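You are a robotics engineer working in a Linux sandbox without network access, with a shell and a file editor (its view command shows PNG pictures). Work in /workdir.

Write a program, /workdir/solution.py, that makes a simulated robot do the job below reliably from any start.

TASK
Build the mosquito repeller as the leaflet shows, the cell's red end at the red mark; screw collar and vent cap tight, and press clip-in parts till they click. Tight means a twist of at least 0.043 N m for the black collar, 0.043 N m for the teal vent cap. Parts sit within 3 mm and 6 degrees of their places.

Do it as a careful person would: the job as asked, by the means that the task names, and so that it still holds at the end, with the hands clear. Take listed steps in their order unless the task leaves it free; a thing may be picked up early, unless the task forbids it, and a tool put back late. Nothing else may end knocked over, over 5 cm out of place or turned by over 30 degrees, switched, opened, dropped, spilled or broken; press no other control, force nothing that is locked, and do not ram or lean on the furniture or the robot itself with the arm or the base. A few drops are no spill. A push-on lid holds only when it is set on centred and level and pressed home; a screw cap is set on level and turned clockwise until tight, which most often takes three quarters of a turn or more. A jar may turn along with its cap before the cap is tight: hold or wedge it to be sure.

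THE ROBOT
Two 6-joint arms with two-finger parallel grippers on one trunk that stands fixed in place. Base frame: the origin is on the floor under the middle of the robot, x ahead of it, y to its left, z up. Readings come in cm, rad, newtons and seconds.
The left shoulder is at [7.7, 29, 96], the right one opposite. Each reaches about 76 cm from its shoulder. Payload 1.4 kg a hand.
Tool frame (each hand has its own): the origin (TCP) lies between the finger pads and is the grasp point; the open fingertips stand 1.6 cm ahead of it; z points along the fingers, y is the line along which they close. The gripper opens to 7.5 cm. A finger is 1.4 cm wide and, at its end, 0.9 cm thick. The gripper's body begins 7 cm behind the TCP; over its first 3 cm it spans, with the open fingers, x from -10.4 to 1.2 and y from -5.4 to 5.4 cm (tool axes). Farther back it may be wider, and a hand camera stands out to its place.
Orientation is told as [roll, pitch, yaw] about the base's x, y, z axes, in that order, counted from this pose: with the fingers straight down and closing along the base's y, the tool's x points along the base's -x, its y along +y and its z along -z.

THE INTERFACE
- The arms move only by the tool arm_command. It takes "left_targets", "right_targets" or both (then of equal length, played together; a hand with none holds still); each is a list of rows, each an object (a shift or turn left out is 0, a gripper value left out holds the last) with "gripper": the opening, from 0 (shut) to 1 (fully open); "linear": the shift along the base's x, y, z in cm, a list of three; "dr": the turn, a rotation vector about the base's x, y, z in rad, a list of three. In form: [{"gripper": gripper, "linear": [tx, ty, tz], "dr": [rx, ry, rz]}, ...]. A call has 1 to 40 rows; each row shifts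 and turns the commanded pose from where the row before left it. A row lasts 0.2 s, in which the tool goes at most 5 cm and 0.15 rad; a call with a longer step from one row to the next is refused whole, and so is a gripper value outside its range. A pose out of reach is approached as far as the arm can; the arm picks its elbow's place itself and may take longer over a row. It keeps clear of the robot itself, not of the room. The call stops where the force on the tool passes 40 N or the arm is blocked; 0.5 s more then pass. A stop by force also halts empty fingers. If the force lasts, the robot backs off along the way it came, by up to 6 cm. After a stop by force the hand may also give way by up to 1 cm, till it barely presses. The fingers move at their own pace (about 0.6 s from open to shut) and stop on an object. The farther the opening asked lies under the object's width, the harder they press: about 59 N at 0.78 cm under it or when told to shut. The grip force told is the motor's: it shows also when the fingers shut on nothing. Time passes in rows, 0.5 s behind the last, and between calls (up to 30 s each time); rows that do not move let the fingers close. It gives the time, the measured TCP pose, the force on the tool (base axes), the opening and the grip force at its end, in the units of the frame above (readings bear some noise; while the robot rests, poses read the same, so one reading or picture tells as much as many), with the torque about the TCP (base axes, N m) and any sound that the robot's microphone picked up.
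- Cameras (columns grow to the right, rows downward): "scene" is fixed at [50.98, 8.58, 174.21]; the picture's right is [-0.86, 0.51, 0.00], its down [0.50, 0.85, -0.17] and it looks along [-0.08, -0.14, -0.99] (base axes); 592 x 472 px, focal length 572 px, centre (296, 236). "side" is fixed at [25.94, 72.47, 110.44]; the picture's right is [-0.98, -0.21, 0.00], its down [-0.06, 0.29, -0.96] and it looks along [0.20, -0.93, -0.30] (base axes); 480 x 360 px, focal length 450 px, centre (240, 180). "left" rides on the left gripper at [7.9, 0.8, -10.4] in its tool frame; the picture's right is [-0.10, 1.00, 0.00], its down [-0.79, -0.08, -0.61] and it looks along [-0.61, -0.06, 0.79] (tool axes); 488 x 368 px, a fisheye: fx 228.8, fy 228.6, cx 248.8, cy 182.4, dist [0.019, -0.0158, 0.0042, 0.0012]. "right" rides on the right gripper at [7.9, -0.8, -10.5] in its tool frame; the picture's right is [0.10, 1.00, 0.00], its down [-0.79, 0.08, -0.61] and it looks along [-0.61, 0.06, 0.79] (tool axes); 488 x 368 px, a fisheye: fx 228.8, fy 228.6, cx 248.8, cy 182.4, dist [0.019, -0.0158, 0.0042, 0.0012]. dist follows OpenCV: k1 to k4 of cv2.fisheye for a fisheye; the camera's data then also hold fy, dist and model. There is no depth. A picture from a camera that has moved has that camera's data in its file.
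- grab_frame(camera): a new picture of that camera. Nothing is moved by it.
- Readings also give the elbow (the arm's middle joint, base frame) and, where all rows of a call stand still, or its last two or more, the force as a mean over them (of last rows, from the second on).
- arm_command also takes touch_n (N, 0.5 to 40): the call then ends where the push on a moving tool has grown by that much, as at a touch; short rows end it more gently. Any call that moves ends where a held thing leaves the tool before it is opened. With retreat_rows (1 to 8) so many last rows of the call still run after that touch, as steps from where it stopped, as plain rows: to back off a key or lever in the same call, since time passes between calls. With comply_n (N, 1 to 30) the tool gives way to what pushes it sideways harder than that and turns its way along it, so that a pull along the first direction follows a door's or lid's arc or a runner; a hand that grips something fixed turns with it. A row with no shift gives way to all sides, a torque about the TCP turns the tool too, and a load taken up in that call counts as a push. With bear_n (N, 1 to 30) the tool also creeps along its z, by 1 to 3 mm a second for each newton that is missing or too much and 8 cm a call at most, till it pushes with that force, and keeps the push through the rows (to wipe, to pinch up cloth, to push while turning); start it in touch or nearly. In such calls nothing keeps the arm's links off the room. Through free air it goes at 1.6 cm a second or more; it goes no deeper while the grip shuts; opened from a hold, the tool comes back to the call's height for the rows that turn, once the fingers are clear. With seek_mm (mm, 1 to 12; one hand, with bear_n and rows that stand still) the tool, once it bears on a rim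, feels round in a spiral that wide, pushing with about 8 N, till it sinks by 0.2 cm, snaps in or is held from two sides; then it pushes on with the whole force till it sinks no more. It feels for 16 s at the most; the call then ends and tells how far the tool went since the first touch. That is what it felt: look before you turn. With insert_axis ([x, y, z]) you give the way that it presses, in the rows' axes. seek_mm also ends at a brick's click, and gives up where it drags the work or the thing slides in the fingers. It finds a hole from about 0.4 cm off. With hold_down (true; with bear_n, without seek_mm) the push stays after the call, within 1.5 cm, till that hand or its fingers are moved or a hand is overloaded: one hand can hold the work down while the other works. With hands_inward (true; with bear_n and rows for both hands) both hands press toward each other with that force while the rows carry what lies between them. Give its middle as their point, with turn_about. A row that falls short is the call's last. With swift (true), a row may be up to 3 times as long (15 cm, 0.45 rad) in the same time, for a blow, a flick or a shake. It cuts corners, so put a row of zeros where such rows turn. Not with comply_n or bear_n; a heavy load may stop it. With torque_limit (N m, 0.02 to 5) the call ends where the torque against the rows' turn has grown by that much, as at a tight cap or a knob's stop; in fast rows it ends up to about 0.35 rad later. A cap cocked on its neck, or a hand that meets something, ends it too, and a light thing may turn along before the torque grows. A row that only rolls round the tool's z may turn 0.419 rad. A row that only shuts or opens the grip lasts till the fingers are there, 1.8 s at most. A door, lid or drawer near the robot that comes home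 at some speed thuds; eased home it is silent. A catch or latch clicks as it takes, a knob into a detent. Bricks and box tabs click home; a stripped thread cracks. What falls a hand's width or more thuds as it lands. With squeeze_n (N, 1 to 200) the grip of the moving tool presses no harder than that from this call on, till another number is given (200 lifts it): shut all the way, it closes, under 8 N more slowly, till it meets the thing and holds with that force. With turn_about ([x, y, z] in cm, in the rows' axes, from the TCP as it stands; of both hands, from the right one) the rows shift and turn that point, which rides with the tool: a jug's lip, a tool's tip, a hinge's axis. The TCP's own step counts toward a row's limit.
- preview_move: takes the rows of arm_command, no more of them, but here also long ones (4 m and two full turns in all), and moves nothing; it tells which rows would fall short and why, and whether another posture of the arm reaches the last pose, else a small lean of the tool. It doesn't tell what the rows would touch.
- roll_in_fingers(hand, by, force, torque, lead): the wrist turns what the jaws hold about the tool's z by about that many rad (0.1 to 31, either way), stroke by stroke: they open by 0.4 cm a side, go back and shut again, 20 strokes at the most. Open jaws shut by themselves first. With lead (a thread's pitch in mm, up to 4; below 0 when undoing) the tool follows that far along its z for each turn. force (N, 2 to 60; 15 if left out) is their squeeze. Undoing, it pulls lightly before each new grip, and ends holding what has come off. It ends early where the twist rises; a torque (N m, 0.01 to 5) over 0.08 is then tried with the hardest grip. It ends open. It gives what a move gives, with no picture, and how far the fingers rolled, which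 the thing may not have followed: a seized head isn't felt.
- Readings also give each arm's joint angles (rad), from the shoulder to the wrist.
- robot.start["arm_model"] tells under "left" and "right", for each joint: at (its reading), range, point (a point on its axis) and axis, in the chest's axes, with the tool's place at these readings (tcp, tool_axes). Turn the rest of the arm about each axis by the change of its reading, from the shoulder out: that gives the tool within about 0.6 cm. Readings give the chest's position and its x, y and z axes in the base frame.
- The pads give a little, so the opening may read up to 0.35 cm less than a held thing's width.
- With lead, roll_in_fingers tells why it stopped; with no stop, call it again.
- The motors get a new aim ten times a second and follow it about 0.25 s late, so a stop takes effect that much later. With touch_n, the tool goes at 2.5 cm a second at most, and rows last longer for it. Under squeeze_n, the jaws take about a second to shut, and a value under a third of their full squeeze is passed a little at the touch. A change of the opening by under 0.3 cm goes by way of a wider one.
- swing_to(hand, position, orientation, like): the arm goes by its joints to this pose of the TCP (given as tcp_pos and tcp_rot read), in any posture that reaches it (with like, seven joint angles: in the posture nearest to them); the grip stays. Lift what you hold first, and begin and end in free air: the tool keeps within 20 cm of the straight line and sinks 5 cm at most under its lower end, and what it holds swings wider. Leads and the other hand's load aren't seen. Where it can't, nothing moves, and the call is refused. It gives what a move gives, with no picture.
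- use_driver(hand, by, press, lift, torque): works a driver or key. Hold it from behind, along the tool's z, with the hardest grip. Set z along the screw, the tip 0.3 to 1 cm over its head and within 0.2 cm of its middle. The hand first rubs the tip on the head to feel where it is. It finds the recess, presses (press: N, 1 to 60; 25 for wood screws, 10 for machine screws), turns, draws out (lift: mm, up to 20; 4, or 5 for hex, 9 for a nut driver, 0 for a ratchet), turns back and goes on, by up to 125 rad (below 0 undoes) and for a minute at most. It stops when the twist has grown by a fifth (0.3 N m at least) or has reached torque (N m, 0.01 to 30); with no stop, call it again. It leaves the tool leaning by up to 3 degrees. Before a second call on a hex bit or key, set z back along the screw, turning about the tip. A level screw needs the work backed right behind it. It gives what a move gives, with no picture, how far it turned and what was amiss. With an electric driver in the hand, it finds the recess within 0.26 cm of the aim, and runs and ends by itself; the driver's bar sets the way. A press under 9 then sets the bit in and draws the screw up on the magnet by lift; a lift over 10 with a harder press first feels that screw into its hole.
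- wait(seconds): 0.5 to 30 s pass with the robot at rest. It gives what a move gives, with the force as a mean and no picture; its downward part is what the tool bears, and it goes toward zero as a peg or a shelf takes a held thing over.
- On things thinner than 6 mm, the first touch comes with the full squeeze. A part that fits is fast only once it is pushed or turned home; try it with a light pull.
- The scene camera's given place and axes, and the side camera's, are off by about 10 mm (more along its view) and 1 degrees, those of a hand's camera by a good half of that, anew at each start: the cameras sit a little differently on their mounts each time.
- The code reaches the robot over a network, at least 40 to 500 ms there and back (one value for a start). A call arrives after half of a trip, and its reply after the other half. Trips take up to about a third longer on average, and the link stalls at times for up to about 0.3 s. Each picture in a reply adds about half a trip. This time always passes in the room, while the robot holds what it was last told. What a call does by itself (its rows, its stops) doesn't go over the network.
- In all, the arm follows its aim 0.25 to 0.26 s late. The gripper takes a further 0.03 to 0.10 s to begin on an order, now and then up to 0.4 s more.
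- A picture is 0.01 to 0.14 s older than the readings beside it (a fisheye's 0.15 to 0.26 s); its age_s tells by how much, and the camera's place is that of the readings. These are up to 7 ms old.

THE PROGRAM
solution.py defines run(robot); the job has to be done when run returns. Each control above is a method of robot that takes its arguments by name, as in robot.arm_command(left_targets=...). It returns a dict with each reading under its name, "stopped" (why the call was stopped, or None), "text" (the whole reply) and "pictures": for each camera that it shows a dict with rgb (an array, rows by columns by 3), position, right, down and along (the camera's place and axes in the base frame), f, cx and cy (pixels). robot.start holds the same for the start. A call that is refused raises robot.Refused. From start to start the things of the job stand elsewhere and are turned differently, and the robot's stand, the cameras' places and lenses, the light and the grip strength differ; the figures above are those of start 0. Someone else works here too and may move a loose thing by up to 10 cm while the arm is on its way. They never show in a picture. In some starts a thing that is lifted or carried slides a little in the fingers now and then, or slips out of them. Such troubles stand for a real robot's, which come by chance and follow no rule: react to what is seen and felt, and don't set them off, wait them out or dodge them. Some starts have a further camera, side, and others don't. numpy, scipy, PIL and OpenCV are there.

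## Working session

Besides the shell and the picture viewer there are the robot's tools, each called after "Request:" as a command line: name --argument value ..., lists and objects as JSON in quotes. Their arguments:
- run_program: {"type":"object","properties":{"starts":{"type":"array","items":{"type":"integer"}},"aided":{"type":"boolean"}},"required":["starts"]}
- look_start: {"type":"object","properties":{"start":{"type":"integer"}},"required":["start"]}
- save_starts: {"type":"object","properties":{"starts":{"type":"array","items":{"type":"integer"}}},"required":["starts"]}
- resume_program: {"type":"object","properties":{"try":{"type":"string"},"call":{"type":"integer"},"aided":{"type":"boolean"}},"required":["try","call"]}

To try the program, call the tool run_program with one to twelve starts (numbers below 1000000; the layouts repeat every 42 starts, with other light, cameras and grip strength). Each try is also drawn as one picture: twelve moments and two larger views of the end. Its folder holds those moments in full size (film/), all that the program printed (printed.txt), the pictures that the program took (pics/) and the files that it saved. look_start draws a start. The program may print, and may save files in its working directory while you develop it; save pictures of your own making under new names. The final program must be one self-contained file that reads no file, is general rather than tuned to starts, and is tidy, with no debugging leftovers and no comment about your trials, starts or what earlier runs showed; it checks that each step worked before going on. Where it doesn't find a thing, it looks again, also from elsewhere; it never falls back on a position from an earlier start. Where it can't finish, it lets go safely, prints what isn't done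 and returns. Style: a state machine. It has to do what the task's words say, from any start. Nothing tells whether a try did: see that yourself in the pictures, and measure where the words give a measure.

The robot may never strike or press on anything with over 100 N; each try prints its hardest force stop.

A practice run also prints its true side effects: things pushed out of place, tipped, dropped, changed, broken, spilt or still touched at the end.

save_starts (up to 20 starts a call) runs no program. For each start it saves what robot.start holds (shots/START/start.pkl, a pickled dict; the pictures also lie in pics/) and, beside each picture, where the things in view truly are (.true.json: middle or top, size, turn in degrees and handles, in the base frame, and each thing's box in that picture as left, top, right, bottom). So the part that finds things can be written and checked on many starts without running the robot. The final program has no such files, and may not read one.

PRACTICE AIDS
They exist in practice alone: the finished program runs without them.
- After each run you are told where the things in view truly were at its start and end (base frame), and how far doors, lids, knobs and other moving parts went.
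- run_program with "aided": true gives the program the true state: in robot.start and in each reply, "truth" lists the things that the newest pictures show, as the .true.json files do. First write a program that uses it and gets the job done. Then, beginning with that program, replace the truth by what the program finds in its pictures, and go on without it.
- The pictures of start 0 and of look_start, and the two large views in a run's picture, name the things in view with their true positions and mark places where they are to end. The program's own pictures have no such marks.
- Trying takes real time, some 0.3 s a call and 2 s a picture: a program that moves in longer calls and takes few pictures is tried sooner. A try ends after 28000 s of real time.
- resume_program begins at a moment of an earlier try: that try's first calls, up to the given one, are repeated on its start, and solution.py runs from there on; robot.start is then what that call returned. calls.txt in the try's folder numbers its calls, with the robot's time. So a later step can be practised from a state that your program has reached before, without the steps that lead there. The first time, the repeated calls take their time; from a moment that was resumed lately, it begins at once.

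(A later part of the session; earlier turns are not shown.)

```bash
cd /workdir && cat src/e_room.py src/f_hand.py src/g_parts.py
```

```text
# ---------------------------------------------------------------- room for the hands

def finger_side(z):
    """A finger's least x and its thickness, at z in the tool frame."""
    return (np.interp(z, [-5.2, -4.6, -3.7, -2.5, 0.1, 1.6], [-10, -8, -6, -4.5, -1.8, -0.6]),
            np.interp(z, [-7, -4.9, -1.2, 1.6], [2.6, 2.2, 0.9, 0.9]))


def hand_points(least, most):
    """Points that the fingers' ends sweep between two openings, and points on the rest of the hand (tool frame)."""
    def level(z, xs, ys):
        back, thick = finger_side(z)
        return product(np.linspace(back, 0.6, xs), np.outer([-1, 1], np.linspace(least / 2, most / 2 + thick, ys)).flat, [z])

    ends = [point for z, xs in ((1.6, 3), (0.8, 3), (-0.4, 3), (-1.6, 4), (-2.7, 5)) for point in level(z, xs, 3)]
    rest = [*(point for z in (-3.7, -4.5, -5.2) for point in level(z, 4, 2)),
            *product(np.linspace(-10.4, 1.2, 6), np.linspace(-5.4, 5.4, 6), [-7]),
            *product([-10.4, 1.2], np.linspace(-5.4, 5.4, 5), [-10]),
            *[(x, y, z) for x, z in ((3, -10.6), (5.5, -10.6), (8, -10.2), (10.3, -10.6)) for y in (-2, 0, 2)],
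            *product([-9, 0], [-4, 0, 4], [-13, -16, -19, -22, -25])]
    return np.array(ends), np.array(rest)


class Relief:
    """Height maps of the table and what stands on it, grown by a fine and a coarse margin."""

    CELL, ORIGIN, SIZE = 0.125, np.array([5.0, -70.0]), (640, 1120)

    def __init__(self, things, blanket=0.0):
        top = np.full(self.SIZE, TABLE + blanket, np.float32)
        x, y = (self.ORIGIN[k] + self.CELL * np.arange(self.SIZE[k]) for k in range(2))
        for thing in things:
            if thing.name == "pad":
                ahead, aside = x - thing.middle[0], y - thing.middle[1]
                leaflet = np.outer(np.clip((ahead - 12) * 1.45, 0, 28), np.abs(aside - 9.5) < 22.5)
                top = np.maximum(top, (TABLE + leaflet).astype(np.float32))
            for hull in thing.shape.hulls if thing.name != "leaflet" else ():
                X = apply(thing.T, hull)
                outline = cv2.convexHull(((X[:, :2] - self.ORIGIN) / self.CELL * 16).astype(np.int32)[:, ::-1])
                inside = cv2.fillConvexPoly(np.zeros(self.SIZE, np.uint8), outline, 1, shift=4) > 0
                top[inside] = np.maximum(top[inside], X[:, 2].max())
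        self.exact = top
        self.fine, self.coarse = (cv2.dilate(top, cv2.getStructuringElement(cv2.MORPH_ELLIPSE, (n, n))) for n in (5, 19))

    def height(self, X, top):
        i = np.clip(np.rint((X[..., :2] - self.ORIGIN) / self.CELL).astype(int), 0, np.array(self.SIZE) - 1)
        return top[i[..., 0], i[..., 1]]

    def above(self, T, points, top):
        X = points @ np.swapaxes(T[..., :3, :3], -1, -2) + T[..., None, :3, 3]
        return (X[..., 2] - self.height(X, top)).min(-1)

    def close_room(self, T, least, most, tight=False):
        """Room under the fingers at work; the hand's body must keep a wider berth."""
        fingers, body = hand_points(least, most)
        return np.minimum(self.above(T, fingers, self.exact if tight else self.fine), self.above(T, body, self.coarse) - 0.3)

    def wide_room(self, T, opening, load=()):
        """Room under the hand and its load when under way."""
        return self.above(T, np.vstack([*hand_points(opening, opening), np.reshape(load, (-1, 3))]), self.coarse)


# ---------------------------------------------------------------- a hand with its camera

FINGER_OUTLINE = np.array([(-5.638, 0.261, -4.361), (-1.791, 0.013, 0.064), (-0.542, 0.036, 1.6), (0.547, 0.036, 1.6),
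                           (0.547, 0.312, 1.6), (0.634, 0.744, -1.195), (0.749, 2.163, -4.886), (0.769, 2.31, -5.54)])
FINGER_OUTWARD = [-EY, -EY, EZ - EY, EZ, EY, EY, EY]
BODY_ROW = 262
ROUGH, FINE = (12, 9, 7, 5, 4, 3, 2, 2), (6, 4, 3, 2, 2)


def finger_outlines(opening):
    return [((FINGER_OUTLINE + [0, opening / 2, 0]) * [1, side, 1], np.array([1, side, 1])) for side in (-1, 1)]


def pad_evidence(view, cameras, margin):
    """How well the pad's rim, bluer inside than out, fits these camera poses (in the pad's frame)."""
    blue = np.log((view.image[..., 2] + 5) / (view.image[..., 0] + 5))
    rim = np.array([(s, t)[::k] for s in (-1, 1) for t in np.linspace(-0.92, 0.92, 12) for k in (-1, 1)])
    outward = np.trunc(rim)
    facing = ((cameras[:, None, :2, 3] - rim * PAD_HALF) * outward).sum(2) > 0
    uv = []
    for d, z in ((-margin, PAD_TOP), (margin, np.where(facing, 0, PAD_TOP)[..., None])):
        X = np.c_[rim * PAD_HALF + d * outward, [0] * len(rim)] + z * EZ
        uv.append(view.pixels((X - cameras[:, None, :3, 3]) @ cameras[:, :3, :3]))
    contrast = np.clip(view.sample(uv[0], blue) - view.sample(uv[1], blue) - 0.3, -0.3, 0.6)
    return (contrast * view.shows(uv[0]) * view.shows(uv[1])).sum(1)


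def likely_cameras(view, pad):
    """Camera poses from which the pad looks as it does, by a search that narrows step by step."""
    rng, root = np.random.default_rng(0), np.linalg.cholesky(view.cov)
    best = np.zeros((1, 6))
    for scale, margin in ((1.3, 1.6), (0.6, 1.1), (0.35, 0.7), (0.2, 0.45), (0.1, 0.3), (0.05, 0.25)):
        tries = np.vstack([best, best[rng.integers(len(best), size=2000)] + scale * rng.normal(size=(2000, 6))])
        d = tries @ root.T
        cameras = pose(Rotation.from_rotvec(d[:, 3:]).as_matrix() @ view.T[:3, :3], view.eye + d[:, :3])
        order = np.argsort(0.05 * (tries ** 2).sum(1) - pad_evidence(view, inverse(pad.T) @ cameras, margin))
        best = tries[order[:30]]
    return cameras[order[:30:6]]


def table_grid(low, high, step):
    x, y = np.meshgrid(*(np.arange(a, b + 1e-6, step) for a, b in zip(low, high)), indexing="ij")
    return np.stack([x, y, TABLE + 0 * x], -1)


class Hand(Arm):
    """An arm that knows where its camera is and finds its way over the table."""

    def __init__(self, robot, name):
        super().__init__(robot, name)
        self.held, self.taken, self.span, self.opening = None, None, 0.0, self.OPEN
        self.white, self.whites = np.ones(3), []
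        picture = robot.start["pictures"][name]
        self.mount = inverse(self.chain.forward(self.u)) @ View(picture).T
        self.fit_mount(picture)

    def fit_mount(self, picture):
        """Finds the camera's true place on the hand from the outline of the fingers."""
        shape = Shape(BLACK, 0.25)
        for outline, mirror in finger_outlines(self.width):
            for a, b, outward in zip(outline, outline[1:], FINGER_OUTWARD):
                facing = unit(self.mount[:3, 3] - a)
                shape.line(a, b, facing, facing, outward * mirror, DARK)
        fingers, told, best = Thing("fingers", np.eye(4), shape=shape), View(picture, self.mount), 0
        told.free[BODY_ROW:] = 0
        for shift in product((-0.7, 0, 0.7), repeat=3):
            view = told.moved(shifted(told.T, shift))
            view.cov = spread(*[0.6] * 3, *[0.005] * 3)
            matched = adjust([view], [fingers], [view], [], ROUGH)["fingers"][0]
            if matched > best:
                best, self.mount = matched, view.T

    def view_of(self, picture):
        view = View(picture, self.mount)
        for outline, _ in finger_outlines(self.width):
            polygon = np.rint(view.project(outline)).astype(np.int32)
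            polygon = np.vstack([polygon, [(polygon[-1, 0], 368), (polygon[0, 0], 368)]])
            cv2.polylines(cv2.fillPoly(view.free, [polygon], 0), [polygon], True, 0, 5)
        view.free[BODY_ROW:, 60:-60] = 0
        view.T, view.white = self.tool @ self.mount, self.white
        view.sensitivity = self.cal.sensitivity(self.u, view.eye - self.cal.x[15:18])
        view.cov = view.sensitivity @ self.cal.P @ view.sensitivity.T + spread(*[0.01] * 3, *[0.0005] * 3)
        return view

    def snap(self):
        """A view taken with the arm at rest."""
        self.read(self.robot.wait(seconds=0.5))
        return self.view_of(self.robot.grab_frame(camera=self.name)["pictures"][self.name])

    def locate(self, view, landmarks, scene):
        """Fits the view to the pad and other landmarks; False if they don't look as expected."""
        expected = view.T

        def fit(start):
            trial = view.moved(expected)
            return *sum(adjust([trial], landmarks, [trial], scene, FINE, [start]).values()), trial

        searched = nudged(expected, -best_nudge(view, landmarks, scene, view.eye, view.cov + spread(*[0.15] * 3, 0, 0, 0)))
        fits = [fit(expected), fit(searched)]
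        if all(matched < 0.45 * seen for matched, seen, _ in fits) or np.trace(view.cov[3:, 3:]) > 0.02 ** 2:
            fits += map(fit, likely_cameras(view, landmarks[0]))
        matched, seen, best = max(fits, key=lambda f: f[0] - 0.3 * f[1])
        change = gap(best.T, expected)
        if matched < max(12, 0.35 * seen) or change @ np.linalg.solve(view.cov, change) > 60:
            return False
        view.T = best.T
        return True

    def take(self, name, T):
        """Notes a part between the fingers, at pose T in the tool frame."""
        self.held, self.taken, self.span, self.heard = Thing(name, T), T, self.width, ""

    @property
    def emptied(self):
        return self.width < 0.75 * self.span - 0.1

    def check_grip(self, view):
        """Fits the held part to a view, in the tool frame. A small part's size is a poor cue to its distance."""
        if self.emptied:
            raise Trouble(f"the {PARTS[self.held.name].title} has slipped out of the fingers")
        held, own = self.held, view.moved(self.mount)
        ray = unit(apply(self.taken, held.shape.middle) - own.eye)
        cov = spread(0.01, 0.04, 0.01, 0.002, 0.002 * held.shape.radius, 0.002)
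        for direction, sigma in ((cross(ray, EY), 0.1), (ray, min(0.12, 0.01 * held.shape.radius ** 2))):
            cov[:3, :3] += sigma ** 2 * np.outer(direction, direction)

        def fit(start):
            pivot = lever(start[:3, 3] - EZ)
            trial = Thing(held.name, start, pivot @ cov @ pivot.T)
            adjust([own], [trial], [trial], [], FINE)
            trial.rating = rating(trial, [own], [])
            return trial

        self.held = fit(self.taken)
        if self.held.rating < 0.7:
            slid = fit(self.slid_pose(own))
            if slid.rating > max(self.held.rating + 0.2, 0.4):
                self.held, self.taken = slid, slid.T

    def slid_pose(self, own):
        """The held part's pose if it has slid down between the fingers, or swung in them."""
        down = unit(-self.tool[2, :3] * [1, 0, 1])

        def poses(p):
            swing = about(1, p[:, 2])
            return pose(swing, EZ - swing @ EZ + np.outer(p[:, 0], down) + np.outer(p[:, 1], cross(down, EY))) @ self.taken

        search = Search(self.held.name, [own], [])
        sigma = np.array([0.25 * self.held.shape.radius, 0.04, 0.15])
        return search.climb(poses, np.zeros(3), sigma, [(300, 1), (150, 1), (80, 1), (50, 1)])[1]

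    def correct_depth(self, rise):
        """Moves the held part along the camera's line of sight, so that it stands this much higher."""
        ray = self.held.middle - self.mount[:3, 3]
        self.taken = self.held.T = pose(self.taken[:3, :3], self.held.T[:3, 3] + ray * rise / (self.tool[2, :3] @ ray))

    @property
    def load_points(self):
        if not self.held:
            return ()
        shape = self.held.shape
        return apply(self.held.T, np.vstack([shape.corners, shape.skin[::1 + len(shape.skin) // 150, :3]]))

    def line_to(self, T, start=None, step=1.5):
        """Joint waypoints along a straight line."""
        start = self.tool if start is None else start
        d = gap(T, start)
        n = int(max(norm(d[:3]) / step, norm(d[3:]) / 0.08)) + 1
        return [self.cal.joints_for(nudged(start, d * k / n)) for k in range(1, n + 1)]

    def clear_above(self, T, relief, opening):
        """The lowest pose straight above T from which the hand can travel."""
        poses = shifted(np.tile(T, (29, 1, 1)), np.outer(np.arange(29) / 2, EZ))
        poses = poses[:max(1, np.argmin(np.r_[self.cal.solve(poses)[1] > 0.01, False]))]
        return poses[np.argmax(np.r_[relief.wide_room(poses[:-1], opening, self.load_points) > 1.2, True])]

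    def slide(self, T, step=1.0, **options):
        self.follow(self.line_to(T, step=step), **options)

    def travel(self, T, relief, opening=None):
        """Goes up, over everything on the way, and straight down to T."""
        opening = self.opening if opening is None else opening
        widest = self.width if self.held else max(opening, self.width)
        leave, arrive = self.clear_above(self.tool, relief, self.width), self.clear_above(T, relief, widest)
        a, b = self.cal.joints_for(leave), self.cal.joints_for(arrive)
        least = min(1.0, *relief.wide_room(np.array([leave, arrive]), widest, self.load_points)) - 0.3
        s, ways = np.linspace(0, 1, 61)[:, None], []
        for lift in np.arange(0, 0.7, 0.06):
            arch = np.minimum(1, 4 * np.minimum(s, 1 - s)) * lift * np.array([0, -1, 0, 0.5, 0, 0])
            path = np.clip(a + (b - a) * np.clip(s * 1.4 - 0.2, 0, 1) + arch, self.chain.low, self.chain.high)
            tools = shifted(self.chain.forward(path + self.cal.x[:6]), self.cal.x[15:18])
            ways.append((relief.wide_room(tools, widest, self.load_points).min(), path))
            if ways[-1][0] > least:
                break
        room, path = max(ways, key=lambda way: way[0])
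        if room < min(least, 0) - 0.5:
            raise Trouble(f"there is no free way for the {self.name} hand")
        length = np.r_[0, np.cumsum(np.abs(np.diff(path, axis=0) / [0.08, 0.08, 0.1, 0.1, 0.1, 0.13]).max(1) + 1e-6)]
        marks = length[-1] * (1 - (1 - np.linspace(0, 1, int(1.3 * length[-1]) + 2)[1:]) ** 1.3)
        path = np.array([np.interp(marks, length, column) for column in path.T]).T
        if norm(gap(leave, self.tool)) > 0.1:
            self.slide(leave, 1.5)
        self.opening = opening
        descent = self.line_to(T, arrive, 1.0) if norm(gap(T, arrive)) > 0.1 else []
        self.follow([*path, *[b] * bool(descent), *descent], None if self.held else opening)

    def vantage(self, point, distance, relief, bearing=0.0, slant=0.45):
        """A tool pose from which the camera sees the point well, from about this side."""
        away = point - self.chain.base
        bearings, slants, distances = (g.ravel() for g in np.meshgrid(
            np.arange(-1.6, 1.61, 0.2), np.arange(0.15, 1.2, 0.1), distance * np.array([1, 1.15, 1.35, 1.6, 2])))
        turn = about(2, np.arctan2(away[1], away[0]) + bearings)
        ahead = np.arctan2(-self.mount[0, 2], self.mount[2, 2])
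        R = turn @ about(1, ahead - slants - 0.3) @ DOWN
        eye = point - distances[:, None] * (turn @ about(1, -slants) @ -EZ)
        T = pose(R, eye - R @ self.mount[:3, 3])
        cost = np.abs(bearings - bearing) + 2 * np.abs(slants - slant) + 3 * (distances / distance - 1)
        sight = point + (eye - point)[:, None] * np.linspace(0.2, 1, 12)[:, None]
        cost += 5 * (relief.height(sight, relief.exact) > sight[..., 2]).any(1)
        cost += 100 * ((self.cal.solve(T)[1] < 0.06) | (relief.wide_room(T, self.OPEN, self.load_points) < 1.3))
        return T[cost.argmin()], cost.min()

    def park(self, relief):
        u = np.array([0.55 * np.sign(self.chain.base[1]), 0.15, 0.15, -0.3, 0, 0])
        if np.abs(u - self.u).max() > 0.1:
            self.travel(self.cal.true_pose(u), relief)

    def open_to(self, opening):
        self.held, self.opening = None, min(opening, self.OPEN)
        self.grip(self.opening)


# ---------------------------------------------------------------- the parts

UPRIGHT, LYING, INVERTED = about(1, [0, QUARTER, np.pi])
ROUND_RESTS = (UPRIGHT, LYING, INVERTED)
PLUG_RESTS = (*ROUND_RESTS, about(1, 1.16))
BOX_RESTS = (UPRIGHT, about(0, QUARTER), about(0, -QUARTER), LYING, about(1, -QUARTER), INVERTED)
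LOOSE, CLIP, SCREW = range(3)


@dataclass
class Part:
    title: str
    rests: tuple                # the attitudes in which it can lie on a flat surface, the usual one first
    turns: int = 0              # in how many turns about its z it fits; 0 for any
    hollow: tuple = None        # the middle of its hollow in the pad, and how deep it sits there
    widths: tuple = ()          # between the fingers, closing along its y and its x; one if it is round
    band: tuple = ()            # where along its z it can be gripped: from, best, to
    carrier: str = None         # the part that it is fitted to
    seat: np.ndarray = None     # its pose in the carrier's frame when it is home
    ledges: tuple = ()          # the heights above home at which it can catch on a rim, the highest first
    throat: float = 0.3         # how far below such a rim it must get to be surely in
    spare: float = 0.0          # how far above home the fingers may have to let go
    fixing: int = LOOSE


PARTS = {
    "foot": Part("heater foot", (UPRIGHT,), turns=1),
    "shell": Part("heater shell", BOX_RESTS, turns=1, widths=(5.0, 5.6), band=(1.0, 4.8, 6.7),
                  carrier="foot", seat=pose(t=(SOCKET_X, 0, FOOT_TOP)), ledges=(2.1, 0.78), fixing=CLIP),
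    "cap": Part("vent cap", ROUND_RESTS, widths=(4.88,), band=(0.1, 1.2, 2.3),
                carrier="shell", seat=pose(t=(0, 0, 6.83)), ledges=(0.57,), fixing=SCREW),
    "cover": Part("cell cover", (UPRIGHT, *about(1, [0.4, -0.4]), *BOX_RESTS[1:]), turns=2, hollow=(-5.5, -11, 0.55),
                  widths=(np.inf, 2.7), band=(0.55, 1.25, 1.9),
                  carrier="foot", seat=pose(t=(BAY_X, 0, FOOT_TOP - 0.55)), ledges=(0.55,), fixing=CLIP),
    "refill": Part("refill", BOX_RESTS, turns=1, widths=(3.0, 3.6), band=(0.5, 2.8, 3.9),
                   carrier="foot", seat=pose(t=(SOCKET_X, 0, 2.0)), ledges=(1.2,)),
    "cell": Part("heater cell", (LYING, UPRIGHT, INVERTED), hollow=(6, -11, 0.2), widths=(1.8,), band=(0, 3.2, 6.4),
                 carrier="foot", seat=pose(about(0, -QUARTER), (BAY_X, -3.2, 2.4)), ledges=(0.9,), spare=0.4),
    "ring": Part("heating ring", (UPRIGHT, about(0, 0.3), LYING, INVERTED), turns=2, hollow=(0, 1.8, 0.42),
                 widths=(2.84,), band=(0.45, 1.6, 2.2),
                 carrier="shell", seat=pose(t=(0, 0, 6.41)), ledges=(1.66, 0.42), fixing=CLIP),
    "collar": Part("collar", ROUND_RESTS, widths=(2.58,), band=(0.1, 1.2, 2.15),
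                   carrier="refill", seat=pose(t=(0, 0, 4.28)), ledges=(1.92, 1.12), fixing=SCREW),
    "button": Part("button cap", PLUG_RESTS, hollow=(-7.5, 1.8, 0.6), widths=(1.72,), band=(0.62, 1.1, 1.6),
                   carrier="foot", seat=pose(t=(LAMP_X, -2, FOOT_TOP - 0.62)), ledges=(0.62,), fixing=CLIP),
    "lens": Part("lamp lens", PLUG_RESTS, hollow=(-7.5, -4.5, 0.6), widths=(1.22,), band=(0.62, 1.1, 1.6),
                 carrier="foot", seat=pose(t=(LAMP_X, 2, FOOT_TOP - 0.62)), ledges=(0.62,), fixing=CLIP),
    "holder": Part("wick holder", PLUG_RESTS, hollow=(-7.5, 9.8, 0.6), widths=(1.66,), band=(0.6, 1.0, 1.4),
                   carrier="refill", seat=pose(t=(0, 0, 4.8)), ledges=(0.6,), fixing=CLIP),
    "wick": Part("wick", (UPRIGHT, LYING), hollow=(7.2, -4.5, 1.2), widths=(0.7,), band=(0, 7.4, 8.5),
                 carrier="refill", seat=pose(t=(0, 0, 0.4)), ledges=(6.1,), throat=0.6),
}
STEPS = ("cell", "cover", "lens", "button", "refill", "holder", "collar", "wick", "shell", "ring", "cap")
HOLLOWS = np.array([np.add(PARTS[name].hollow[:2], offset) for name, offsets in (
    ("cover", np.outer([-3.9, 3.9], EY[:2])), ("cell", np.outer([-2.7, -1, 1, 2.7], EX[:2])), ("ring", np.outer([-1, 1], EY[:2])),
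    ("button", [0]), ("lens", [0]), ("holder", [0]), ("wick", [0])) for offset in offsets])
```

```bash
cd /workdir && cat src/h_find.py src/i_plan.py
```

```text
# ---------------------------------------------------------------- finding parts

RESTING = spread(0.3, 0.3, 0.01, 0.002, 0.002, 0.2)
LEANING = spread(0.3, 0.3, 0.3, 0.2, 0.2, 0.2)


def over(platform, X, inset=0.0):
    """Which points lie over the pad or the foot."""
    return (np.abs((X[..., :2] - platform.T[:2, 3]) @ platform.T[:2, :2]) < platform.shape.corners[:, :2].max(0) - inset).all(-1)


def laid(shape, R, middle, level):
    """Poses with attitudes R, the shape's middle over given points and its lowest point at a level."""
    T = pose(R, middle - R @ shape.middle)
    T[..., 2, 3] = level - (R[..., 2, :] @ shape.corners.T).min(-1)
    return T


def trust(view, X):
    return np.minimum(1.0, (22 / norm(X - view.eye, axis=-1)) ** 2)


class Search:
    """Looks for one part in some views: colour tells where, and edges tell exactly how it lies.

    The part may lie on the table or on a platform: the pad, or the foot with what is fitted to it.
    """

    def __init__(self, name, views, scene, platform=None):
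        self.name, self.shape, self.part = name, SHAPES[name], PARTS[name]
        self.scene = [thing for thing in scene if thing.name != name]
        self.platform, self.on_foot = platform, platform and platform.name == "foot"
        self.top = FOOT_TOP if self.on_foot else PAD_TOP
        parts = [thing for thing in self.scene if thing.name in PARTS
                 and (platform not in (thing, thing.base) or not self.on_foot or thing.shape.colour == self.shape.colour)]
        leaflet = [thing for thing in scene if thing.name == "leaflet"]
        self.all = [(view, blanked, blanked.without(leaflet)) for view in views for blanked in [view.without(parts)]]
        self.near = self.all
        skin = self.shape.skin[self.shape.skin[:, 7] != UNKNOWN]
        self.skin = skin[np.random.default_rng(0).permutation(len(skin))[:100]]

    def peaks(self, grid, count):
        """Where on the table the views agree that there is something of the part's colour."""
        level = np.where(over(self.platform, grid), self.top, 0)
        size = np.sort(np.ptp(self.shape.corners, axis=0))
        score = -1
        for height in (0.5 * size[0], min(2, 0.7 * np.ptp(self.shape.corners[:, 2]))):
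            X = grid + (level + height)[..., None] * EZ
            votes, voters = 0, 0.2
            for _, _, view in self.all:
                uv, weight = view.project(X), trust(view, X)
                votes, voters = votes + weight * view.likeness(uv, self.shape.colour), voters + weight * view.shows(uv)
            score = np.maximum(score, votes / voters)
        score, peaks = cv2.GaussianBlur(score, (0, 0), 0.25 * size[1] / (grid[1, 0, 0] - grid[0, 0, 0])), []
        while len(peaks) < count and score.max() > (0 if peaks else -0.2):
            peaks.append(grid.reshape(-1, 3)[score.argmax()])
            score[norm(grid - peaks[-1], axis=-1) < self.shape.radius + 0.5] = -1
        return peaks

    def focus(self, point):
        order = np.argsort([norm(view.eye - point) + 99 * ~view.shows(view.project(point + 2 * EZ)) for _, view, _ in self.all])
        self.near = [self.all[k] for k in order[:4]]

    def scores(self, poses, edges=1.0):
        """For many poses: how well skin colours and edges fit, on average over the views."""
        turn, shift = np.swapaxes(poses[:, :3, :3], 1, 2), poses[:, None, :3, 3]
        X, normals = self.skin[:, :3] @ turn + shift, self.skin[:, 3:6] @ turn
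        total = weights = 0
        for _, view, coloured in self.near:
            facing = np.maximum(normals @ unit(view.eye - X[0].mean(0)), 0)
            score = 4 * (coloured.likeness(view.project(X), self.skin[:, 7].astype(int)) * facing) @ self.skin[:, 6] / self.skin[:, 6].sum()
            if edges:
                eyes = ((view.eye - shift) @ poses[:, :3, :3])[:, 0]
                points, along, _, _, _, shown = self.shape.outline(eyes, 1 + len(self.shape.edges) // 110)
                uv = view.project(points @ turn + shift)
                tangent = view.project((points + 0.05 * along) @ turn + shift) - uv
                score += 2 * edges * (view.edginess(uv, tangent) * shown).mean(1)
            total, weights = total + trust(view, X[0, 0]) * score, weights + trust(view, X[0, 0])
        return total / weights

    def climb(self, poses, starts, sigma, plan):
        """A random search that narrows down; plan gives, for each round, tries and the weight of edges."""
        rng, best = np.random.default_rng(0), np.atleast_2d(starts)
        for k, (count, edges) in enumerate(plan):
            tries = np.vstack([best, best[rng.integers(len(best), size=count)] + rng.normal(size=(count, len(sigma))) * sigma * 0.6 ** k])
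            scores = self.scores(poses(tries), edges)
            best = tries[np.argsort(-scores)[:max(3, count // 12)]]
        return scores.max(), poses(best)[0]

    def resting(self, rest, point, level, near):
        def poses(p):
            return laid(self.shape, about(2, p[:, 2]) @ rest, np.c_[p[:, :2], 0 * p[:, 0]], level)
        plain = self.part.turns == 0 and abs(rest[2, 2]) > 0.99
        starts = np.c_[np.tile(point[:2], (24, 1)), np.arange(24) * np.pi / 12]
        plan = [(40, 0), (30, 0), (20, 1)] if plain else [(240, 0), (120, 0), (80, 1), (50, 1), (40, 1)]
        return self.climb(poses, starts, np.array([near, near, 0.3]), plan)

    def guesses(self, peak):
        """Poses around a peak that fit: (score, pose, covariance, how odd it would be)."""
        near = 0.3 + 0.15 * self.shape.radius
        levels = [TABLE] * int(~over(self.platform, peak, 2 * near)) + [TABLE + self.top] * int(over(self.platform, peak, -2 * near))
        found = [(*self.resting(rest, peak, level, near), RESTING, 0.06 * (k > 0) + 0.06 * (rest[2, 2] < -0.9))
                 for (k, rest), level in product(enumerate(self.part.rests), levels)]
        found.sort(key=lambda guess: guess[3] - guess[0])
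        found = found[:3]
        by_rim = over(self.platform, peak, -self.shape.radius - 1) and not over(self.platform, peak, self.shape.radius)
        if self.on_foot or by_rim and self.name != "foot":
            def poses(p):
                R = Rotation.from_rotvec(p[:, 3:]).as_matrix()
                return pose(R, p[:, :3] - R @ self.shape.middle)
            for T in (found[0][1], laid(self.shape, self.part.rests[0], peak, TABLE + self.top - 0.8)):
                start = np.r_[apply(T, self.shape.middle), rotation_vector(T[:3, :3])]
                plan = [(300, 0), (200, 0), (120, 1), (80, 1), (60, 1)]
                found.append((*self.climb(poses, start, np.array([0.4] * 3 + [0.4, 0.4, 0.6]), plan), LEANING, 0.12))
        best = max(guess[0] for guess in found)
        return [(like, cov, odd + 0.06 * (cov is LEANING and like[2, 2] < -0.3))
                for score, T, cov, odd in found if score > best - 0.2 for like in self.lookalikes(T, cov is LEANING)]

    def lookalikes(self, T, leaning):
        """Poses that fill nearly the same space."""
        turns = about(2, {"shell": [0, QUARTER], "refill": [0, QUARTER], "foot": [0, np.pi]}.get(self.name, [0]))
        if self.name != "cover" and (leaning or abs(T[2, 2]) < 0.2):
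            turns = [*turns, *(INVERTED @ turns)]
        return [T @ pose(turn, self.shape.middle - turn @ self.shape.middle) for turn in turns]

    def trial(self, T, cov, odd):
        thing, views = Thing(self.name, T, cov, level=cov is not LEANING), [view for view, _, _ in self.near]
        edges = refine(thing, views, self.scene)
        return thing, edges, colour_match(thing, [view for _, _, view in self.near], self.scene), odd

    def rated(self, trials):
        """The trials' things with their ratings, best first."""
        most_edges, most_area = (max(1, *(trial[k][1] for trial in trials)) for k in (1, 2))
        for thing, edges, colour, odd in trials:
            thing.rating = 1.3 * (edges[0] - 0.35 * edges[1]) / most_edges + colour[0] / most_area - odd
        return sorted((trial[0] for trial in trials), key=lambda thing: -thing.rating)

    def run(self, grid):
        """Candidates over a grid of table points, best first."""
        found = []
        if self.part.hollow and not self.on_foot:
            hollow = self.platform.T[:3, 3] + [*self.part.hollow[:2], 0]
            if norm(grid - hollow, axis=-1).min() < 1:
                self.focus(hollow)
                T = self.resting(self.part.rests[0], hollow, TABLE + PAD_TOP - self.part.hollow[2], 0.03)[1]
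                found = self.rated([self.trial(T, spread(0.1, 0.1, 0.01, 0.005, 0.005, 0.2), -0.15)])
        for peak in self.peaks(grid, 3):
            if max((thing.rating for thing in found), default=0) > 0.7:
                break
            self.focus(peak)
            found += self.rated([self.trial(*guess) for guess in self.guesses(peak)])
        return sorted(found, key=lambda thing: -thing.rating)


def colour_match(thing, views, scene):
    """The summed likeness of a thing's visible skin, and that skin's area (px)."""
    skins = [(view, *view.skin(thing, scene)) for view in views]
    return np.sum([(view.likeness(uv, colours) @ area, area.sum()) for view, uv, colours, area in skins], 0)


def turned_to_tabs(ring, views):
    """The ring's pose with its x through the two silver tabs, which are bluer than the rest."""
    turns = about(2, np.arange(72) * np.pi / 72)
    X = apply(ring.T, np.array([(r, y, 2.2) for r in (-1.15, -0.9, 0.9, 1.15) for y in (-0.08, 0.08)]) @ turns.transpose(0, 2, 1))
    score = np.zeros(len(turns))
    for view in views:
        if unit(view.eye - ring.middle) @ ring.T[:3, 2] > 0.3:
            uv = view.project(X)
            blue = view.sample(uv) @ [-1, 0, 1] / (view.sample(uv).sum(-1) + 10)
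            shown = view.shows(uv)
            score += trust(view, ring.middle) ** 2 * ((blue - np.median(blue[shown]) if shown.any() else 0 * blue) * shown).sum(1)
    return ring.T @ pose(turns[score.argmax()])


def turned_to_mark(thing, views, scene):
    """The pose of the shell or the refill, turned half round if its window or label is on the other side."""
    skin = thing.shape.skin
    mark = skin[~np.isin(skin[:, 7], (thing.shape.colour, UNKNOWN))]

    def evidence(T):
        X, total = apply(T, mark[:, :3] + 0.05 * mark[:, 3:6]), 0
        for view in views:
            uv, facing = view.project(X), unit(view.eye - X[0]) @ T[:3, :3] @ mark[0, 3:6]
            contrast = view.likeness(uv, int(mark[0, 7])) - view.likeness(uv, thing.shape.colour)
            clear = view.unhidden(X, [other for other in scene if other.name != thing.name])
            total += max(facing - 0.1, 0) * trust(view, X[0]) * (contrast * clear).mean()
        return total

    return max((thing.T, thing.T @ pose(about(2, np.pi))), key=evidence)


def refine(thing, views, scene, reaches=(4, 3, 2, 2)):
    """Fits one thing to views that stay as they are."""
    if thing.name in ("ring", "shell", "refill"):
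        prior = thing.cov
        adjust(views, [thing], [thing], scene, reaches[:2])
        thing.T, thing.cov = turned_to_tabs(thing, views) if thing.name == "ring" else turned_to_mark(thing, views, scene), prior
    return adjust(views, [thing], [thing], scene, reaches)[thing.name]


def rating(thing, views, scene):
    """How well a thing fits the views as it stands: about 1 if it is there, below 0 if not."""
    matched, seen = adjust(views, [thing], [], scene, [2])[thing.name]
    likeness, area = colour_match(thing, views, scene)
    return 1.3 * (matched - 0.35 * seen) / max(seen, 1) + likeness / max(area, 1)


# ---------------------------------------------------------------- planning grips

FINGERTIP = 1.6
YAWS = np.arange(16) * np.pi / 8
SLACK = np.pi / 18      # a part that is let go at this tilt falls onto its base


def between_fingers(tools, points):
    """For each tool pose: which points lie in front of the fingers' faces."""
    x, _, z = np.moveaxis((points - tools[..., None, :3, 3]) @ tools[..., :3, :3], -1, 0)
    return (z < FINGERTIP - 0.1) & (z > -1.5) & (x < 0.55) & (x > finger_side(z)[0] + 0.15)


def tried_before(hand, tools, shunned):
    """The price for tool poses that are like grips (hand and tool pose) which have failed."""
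    return sum(1.5 * (np.abs(tools - tool)[..., :3, :3].max((-1, -2)) < 0.45) for other, tool in shunned if other is hand)


def squared_up(name, T):
    """A round part's pose, turned about its own axis so that its y is level."""
    return T if PARTS[name].turns else T @ pose(about(2, np.arctan2(T[2, 1], T[2, 0])))


def aligned(name, T, like):
    """A round part's pose, turned about its own axis to be like another."""
    return T if PARTS[name].turns else pose(turn_onto(like[:3, 2], T[:3, 2]) @ like[:3, :3], T[:3, 3])


def gripped(name, T):
    """Where the shutting fingers put a part that had pose T in the tool frame."""
    R, by_ends = T[:3, :3], abs(T[1, 2]) > 0.8
    centre = SHAPES[name].middle if by_ends else PARTS[name].band[1] * EZ
    if by_ends or len(PARTS[name].widths) > 1:
        across = R[:, np.abs(R[1]).argmax()]
        R = turn_onto(across, np.sign(across[1]) * EY) @ R
    else:
        R = turn_onto(R[:, 2], unit(R[:, 2] * [1, 0, 1])) @ R
    return pose(R, apply(T, centre) * [1, 0, 1] - R @ centre)


def seat_poses(name, carrier):
    """The poses in which the part is home in its carrier."""
    part = PARTS[name]
    turns = np.arange(part.turns) * 2 * np.pi / part.turns if part.turns else YAWS
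    return carrier.T @ part.seat @ pose(about(2, turns))


@dataclass
class Leg:
    """One grip by one hand, which takes a part to one of some equivalent poses."""
    hand: Hand
    grip: np.ndarray
    width: float
    goals: np.ndarray
    final: bool
    cost: float


class Planner:
    """Finds the cheapest way from where a part lies to its seat, setting it down three times at the most.

    Costs are kept for each hand, direction of closing and kind of grip (tilt, depth and offset).
    A bold planner also tries grips off the middle and close to other things.
    """

    def __init__(self, name, bench, bold=False):
        self.name, self.part, self.shape, self.bench, self.bold = name, PARTS[name], SHAPES[name], bench, bold
        self.relief, part = bench.relief(name), self.part
        tilts, depths, offsets = (g.ravel() for g in np.meshgrid(
            np.arange(-18, 18) * np.pi / 18 if not bold else np.arange(-36, 36) * np.pi / 36,
            [-0.15, 0.05, 0.25, 0.45, 0.8, 1.5], [0, -0.3, 0.3] if bold else [0]))
        R = about(1, tilts) @ DOWN
        kinds = pose(R, part.band[1] * EZ + R[..., 2] * (depths - FINGERTIP)[:, None] + R[..., 0] * offsets[:, None])
        flank = np.outer(np.linspace(part.band[0], part.band[2], 40), EZ)
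        contact = between_fingers(kinds, flank).mean(1) * (part.band[2] - part.band[0])
        contact = np.minimum(contact, 5 * np.maximum(depths, 0) + 2 * np.cos(tilts) ** 2)
        firm = contact > 0.28
        self.weakness = 0.5 / np.minimum(contact[firm], 1.6) + np.abs(offsets[firm])
        closings = YAWS if len(part.widths) == 1 else np.arange(4) * QUARTER
        self.widths = np.resize(part.widths, len(closings))
        self.grips = pose(about(2, closings))[:, None] @ kinds[firm]
        traits = np.c_[tilts, depths, offsets][firm]
        apart = [np.abs(wrap(traits[:, None] + [turn, 0, 0] - traits)).sum(2) for turn in (-SLACK, SLACK)]
        self.beside = [np.where(d.min(1) < 0.01, d.argmin(1), np.arange(len(d))) for d in apart]

    def room(self, T, width, gap, tight=False):
        return np.concatenate([self.relief.close_room(batch, width, min(Arm.OPEN, width + gap), tight)
                               for batch in np.array_split(T, 1 + len(T) // 2000)])

    def costs(self, poses, lift, kinds=True, narrow=False, upright=2):
        """For part poses: the cost of each grip with each hand; infinite where it can't be done."""
        tool_z, tool_y = (np.einsum("pi,aki->pak", poses[:, 2, :3], self.grips[..., :3, k]) for k in (2, 1))
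        high = (poses @ [0, 0, self.part.band[1], 1])[:, 2, None, None] > TABLE + 4
        likely = (np.abs(tool_y) < (0.75 if narrow else 0.3)) & (-tool_z > np.where(high, 0.1, 0.45)) & kinds
        cost = np.full((len(self.bench.hands), *likely.shape), np.inf, np.float32)
        for width in set(self.widths) - {np.inf}:
            at = np.nonzero(likely & (self.widths == width)[:, None])
            T = poses[at[0]] @ self.grips[at[1:]]
            reach = np.array([np.minimum(hand.cal.solve(T)[1], hand.cal.solve(shifted(T, lift * EZ))[1])
                              for hand in self.bench.hands])
            price, open_ = np.full(len(T), np.inf), reach.max(0) > 0.05
            for gap, tight, extra in ((1.6, False, 0), (0.7, False, 0.5), (0.5, True, 1.5))[:1 + narrow + (narrow and self.bold)]:
                room = self.room(T[open_], width, gap, tight)
                price[open_] = np.where(room > 0.03, extra + 3 * np.maximum(0.3 - room, 0), np.inf)
                open_ &= np.isinf(price)
            price += upright * np.arccos(np.minimum(-tool_z[at], 1)) ** 2 + 4 * tool_y[at] ** 2
            for k in range(len(cost)):
                cost[(k, *at)] = np.where(reach[k] > 0.05, price + 3 * np.maximum(0.3 - reach[k], 0), np.inf)
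        return cost

    def steady_rests(self):
        if self.name in ("cell", "wick"):
            return [LYING]
        return [rest for rest in self.part.rests if np.abs(rest[2]).max() > 0.99 and rest[2, 2] > -0.9]

    def stops(self, rests, *wishes):
        """Poses in which the part can be set down on a flat, free spot, some near given points, and a price for each."""
        pad = self.bench.pad.T[:3, 3]
        spots = (pad * [1, 1, 0] + table_grid((-10, -21), (8, 24), 1.0)).reshape(-1, 3)
        levels = self.relief.height(spots, self.relief.exact)
        around = self.relief.height(spots[:, None] + 4 * about(2, YAWS)[..., 0], self.relief.coarse)
        crowd = (around - levels[:, None]).clip(0, 4).mean(1) + 99 * (levels > TABLE + PAD_TOP + 0.1)
        wishes = [(np.clip(pad[0], 33, 38), 0.3 * pad[1]), pad[:2] - [3, 5], *(point[:2] for point in wishes)]
        found = []
        for rest in rests:
            outline = self.shape.edges[::1 + len(self.shape.edges) // 60, :3]
            low = (outline @ rest[2]) < (outline @ rest[2]).min() + 0.4
            for yaw in YAWS if len(self.part.widths) > 1 or abs(rest[2, 2]) < 0.99 else [0]:
                poses = laid(self.shape, np.tile(about(2, yaw) @ rest, (len(spots), 1, 1)), spots, levels)
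                X = outline @ poses[0, :3, :3].T + poses[:, None, :3, 3]
                free = self.relief.height(X, self.relief.coarse).max(1) < levels + 0.1
                free &= (over(self.bench.pad, X[:, low], 1.0) | (levels < TABLE + 0.1)[:, None]).all(1)
                free[free] = norm(X[free][:, low, None, :2] - pad[:2] - HOLLOWS, axis=3).min((1, 2), initial=9) > 1.3
                for wish in wishes:
                    price = norm(spots[:, :2] - wish, axis=1) + 4 * crowd + 99 * ~free
                    k = price.argmin()
                    if price[k] < 99:
                        found.append((squared_up(self.name, poses[k]), 0.2 * crowd[k] + 0.5 * (rest is not self.part.rests[0])))
                        free &= norm(spots - spots[k], axis=1) > 3
        return np.array([T for T, _ in found]).reshape(-1, 4, 4), np.array([price for _, price in found])

    def turns(self):
        return pose(about(2, [0] if self.part.turns else YAWS))

    def any_turn(self, cost):
        """Costs where the part may be turned about its own axis at will."""
        return np.broadcast_to(cost.min(-2, keepdims=True), cost.shape) if not self.part.turns else cost

    def homes(self, seats):
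        """The cost of each grip at the seat. A screwed part needs room for strokes."""
        X = apply(seats[0], self.shape.skin[:, :3])
        lift = (self.relief.height(X, self.relief.exact) - X[:, 2]).max() + 1.5
        home = self.costs(shifted(seats[:self.part.turns or 1], self.part.spare * EZ), lift, narrow=True, upright=12).min(1)
        if self.part.fixing == SCREW:
            home = np.max([np.roll(home, k, 1) for k in range(4)], 0)
        return 2 * self.any_turn(home)

    def first_leg(self, shunned=()):
        """The next grip on the way to the seat, or None."""
        start = squared_up(self.name, self.bench.things[self.name].T)
        seats = seat_poses(self.name, self.bench.things[self.part.carrier])
        pick, home = self.costs(start[None], 3.0, narrow=True)[:, 0] + self.weakness, self.homes(seats)
        for costs, hand in zip(pick, self.bench.hands):
            costs += tried_before(hand, start @ self.grips, shunned)
        options = [(pick + home, seats, True)]
        stops, here, there = (), start[:3, 3], seats[0, :3, 3]
        if (pick + home).min() > 4.5 and np.isfinite(pick).any():
            stops, prices = self.stops(self.steady_rests(), here, there, (here + there) / 2)
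        if len(stops):
            useful = np.isfinite(pick).any((0, 1)) | np.isfinite(home).any((0, 1)) | (self.weakness < 1)
            take = self.any_turn(self.costs(stops, 3.0, useful | useful[self.beside].any(0)))
            put = np.minimum(take, np.minimum(*(take[..., k] for k in self.beside)) + 0.7)
            onward = (take + (home + self.weakness)[:, None]).min((0, 2, 3)) + prices + 3
            for _ in range(2):
                later = (put + onward[:, None, None]).min(1) + self.weakness
                onward = np.minimum(onward, (take + later[:, None]).min((0, 2, 3)) + prices + 4)
            k = ((pick[:, None] + put).min((0, 2, 3)) + onward).argmin()
            options.append((pick + put[:, k] + onward[k], stops[k] @ self.turns(), False))
        cost, goals, final = min(options, key=lambda option: option[0].min())
        if not np.isfinite(cost).any():
            return None
        h, a, k = np.unravel_index(cost.argmin(), cost.shape)
        return Leg(self.bench.hands[h], self.grips[a, k], self.widths[a], goals, final, cost.min())


def freeing_leg(name, bench, shunned=()):
    """Any pinch that gets a part out of a tight place, or None. It has no goal of its own."""
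    T, shape, relief = squared_up(name, bench.things[name].T), SHAPES[name], bench.relief(name)
    X = apply(T, np.vstack([shape.skin[::1 + len(shape.skin) // 400, :3], shape.edges[shape.edges[:, 15] < SIDE, :3]]))
    tilts, depths, offsets = (g.ravel() for g in np.meshgrid(
        np.arange(-3, 6) * np.pi / 18, np.arange(-0.35, 0.36, 0.07) * np.ptp(X[:, 2]), np.arange(-0.6, 0.61, 0.2) * shape.radius))
    legs = []
    for axis, side, lean in product(T[:3, :3].T, (-1, 1), (0, -0.2, 0.2)):
        if abs(axis[2]) > 0.72:
            continue
        frame = about(2, np.arctan2(-side * axis[0], side * axis[1])) @ about(0, lean)
        R, y = frame @ about(1, tilts) @ DOWN, X @ frame[:, 1]
        tools = pose(R, X.mean(0) + np.c_[offsets, 0 * offsets, -depths] @ frame.T - FINGERTIP * R[..., 2])
        faced, shallower = (between_fingers(shifted(tools, rise * frame[:, 2]), X) for rise in (0, 0.2))
        low, high, inner_low, inner_high = (sign * np.where(mask, sign * y, -999).max(1) for mask in (faced, shallower) for sign in (-1, 1))
        contacts = [faced & (np.abs(y - end[:, None]) < 0.08) for end in (low, high)]
        near, far = (mask @ X / np.maximum(mask.sum(1), 1)[:, None] for mask in contacts)
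        skew, widths = angle_between(unit(far - near), frame[:, 1]), high - low
        firm = (skew < 0.5) & (inner_high - inner_low > np.maximum(widths - 0.15, 0.5)) & (widths < Arm.OPEN - 0.6)
        if not firm.any():
            continue
        tools = shifted(tools, np.outer((low + high) / 2 - tools[:, :3, 3] @ frame[:, 1], frame[:, 1]))[firm]
        least, most = widths[firm].min(), widths[firm].max()
        cost = (2 * tilts ** 2 + 2 * skew + np.abs(offsets) / shape.radius + 2 / (1 + np.minimum(*(mask.sum(1) for mask in contacts))))[firm]
        cost += 3 * abs(lean) + 99 * (relief.close_room(tools, least, most + 0.5, tight=True) < 0.03)
        cost += 1.5 * (relief.close_room(tools, least, most + 1.0) < 0.1)
        for hand in bench.hands:
            reach = np.minimum(hand.cal.solve(tools)[1], hand.cal.solve(shifted(tools, 3 * EZ))[1])
            total = cost + 3 * np.maximum(0.3 - reach, 0) + 99 * (reach < 0.05) + tried_before(hand, tools, shunned)
            k = total.argmin()
            legs.append(Leg(hand, inverse(T) @ tools[k], widths[firm][k], None, False, total[k]))
    return min((leg for leg in legs if leg.cost < 99), key=lambda leg: leg.cost, default=None)


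def better_place(bench):
    """A grip on the foot's socket and a shift that slide the foot to where the left hand works at ease, or None."""
    foot, hand, relief = bench.things["foot"], bench.hands[0], bench.relief("foot")

    def distance(shifts):
        marks = apply(foot.T, [(SOCKET_X, 0, 0), (0, 0, 0), (BAY_X - 2, 0, 0)])
        return norm((marks + shifts[:, None] - hand.chain.base)[..., :2], axis=2).max(1)

    shifts = (table_grid((-14, -4), (0, 16), 1.0) * [1, 1, 0]).reshape(-1, 3)
    rim = apply(foot.T, foot.shape.edges[::3, :3])
    ends, pad = rim + shifts[:, None], bench.pad.T[:3, 3]
    swept = rim + (shifts[:, None] * np.linspace(0.1, 1, 16)[:, None])[:, :, None]
    cost = np.maximum(distance(shifts) - 38, 0) + 0.2 * norm(shifts, axis=1)
    cost += 3 * (relief.height(swept[:, 4:], relief.coarse) > TABLE + 0.1).any((1, 2))
    cost += 99 * ((relief.height(swept, relief.fine) > TABLE + 0.1).any((1, 2))
                  | (ends[..., 0].min(1) < pad[0] - 15) | (ends[..., 1].mean(1) > pad[1] + 40))
    shift = shifts[cost.argmin()]
    if cost.min() > 99 or distance(np.zeros((1, 3)))[0] < max(43, distance(shift[None])[0] + 2):
        return None
    closings, tilts = (g.ravel() for g in np.meshgrid(np.arange(4), np.arange(-3, 5) * np.pi / 18))
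    R = about(2, closings * QUARTER) @ about(1, tilts) @ DOWN
    tips = [SOCKET_X, 0, FOOT_TOP + 0.15] + np.outer(0.6 * np.abs(np.sin(tilts)), EZ)
    tools, widths = foot.T @ pose(R, tips - FINGERTIP * R[..., 2]), np.where(closings % 2, 4.88, 4.26)
    reach = np.min([hand.cal.solve(shifted(tools, d))[1] for d in (0 * EZ, 3 * EZ, shift)], 0)
    room = np.min([relief.close_room(shifted(tools, share * shift), 4.2, 6.6) for share in (0, 0.5, 1)], 0)
    cost = 2 * tilts ** 2 + 3 * np.maximum(0.3 - reach, 0) + 99 * ((reach < 0.05) | (room < 0))
    k = cost.argmin()
    return Leg(hand, inverse(foot.T) @ tools[k], widths[k], shifted(foot.T, shift), False, cost[k]) if cost[k] < 99 else None
```

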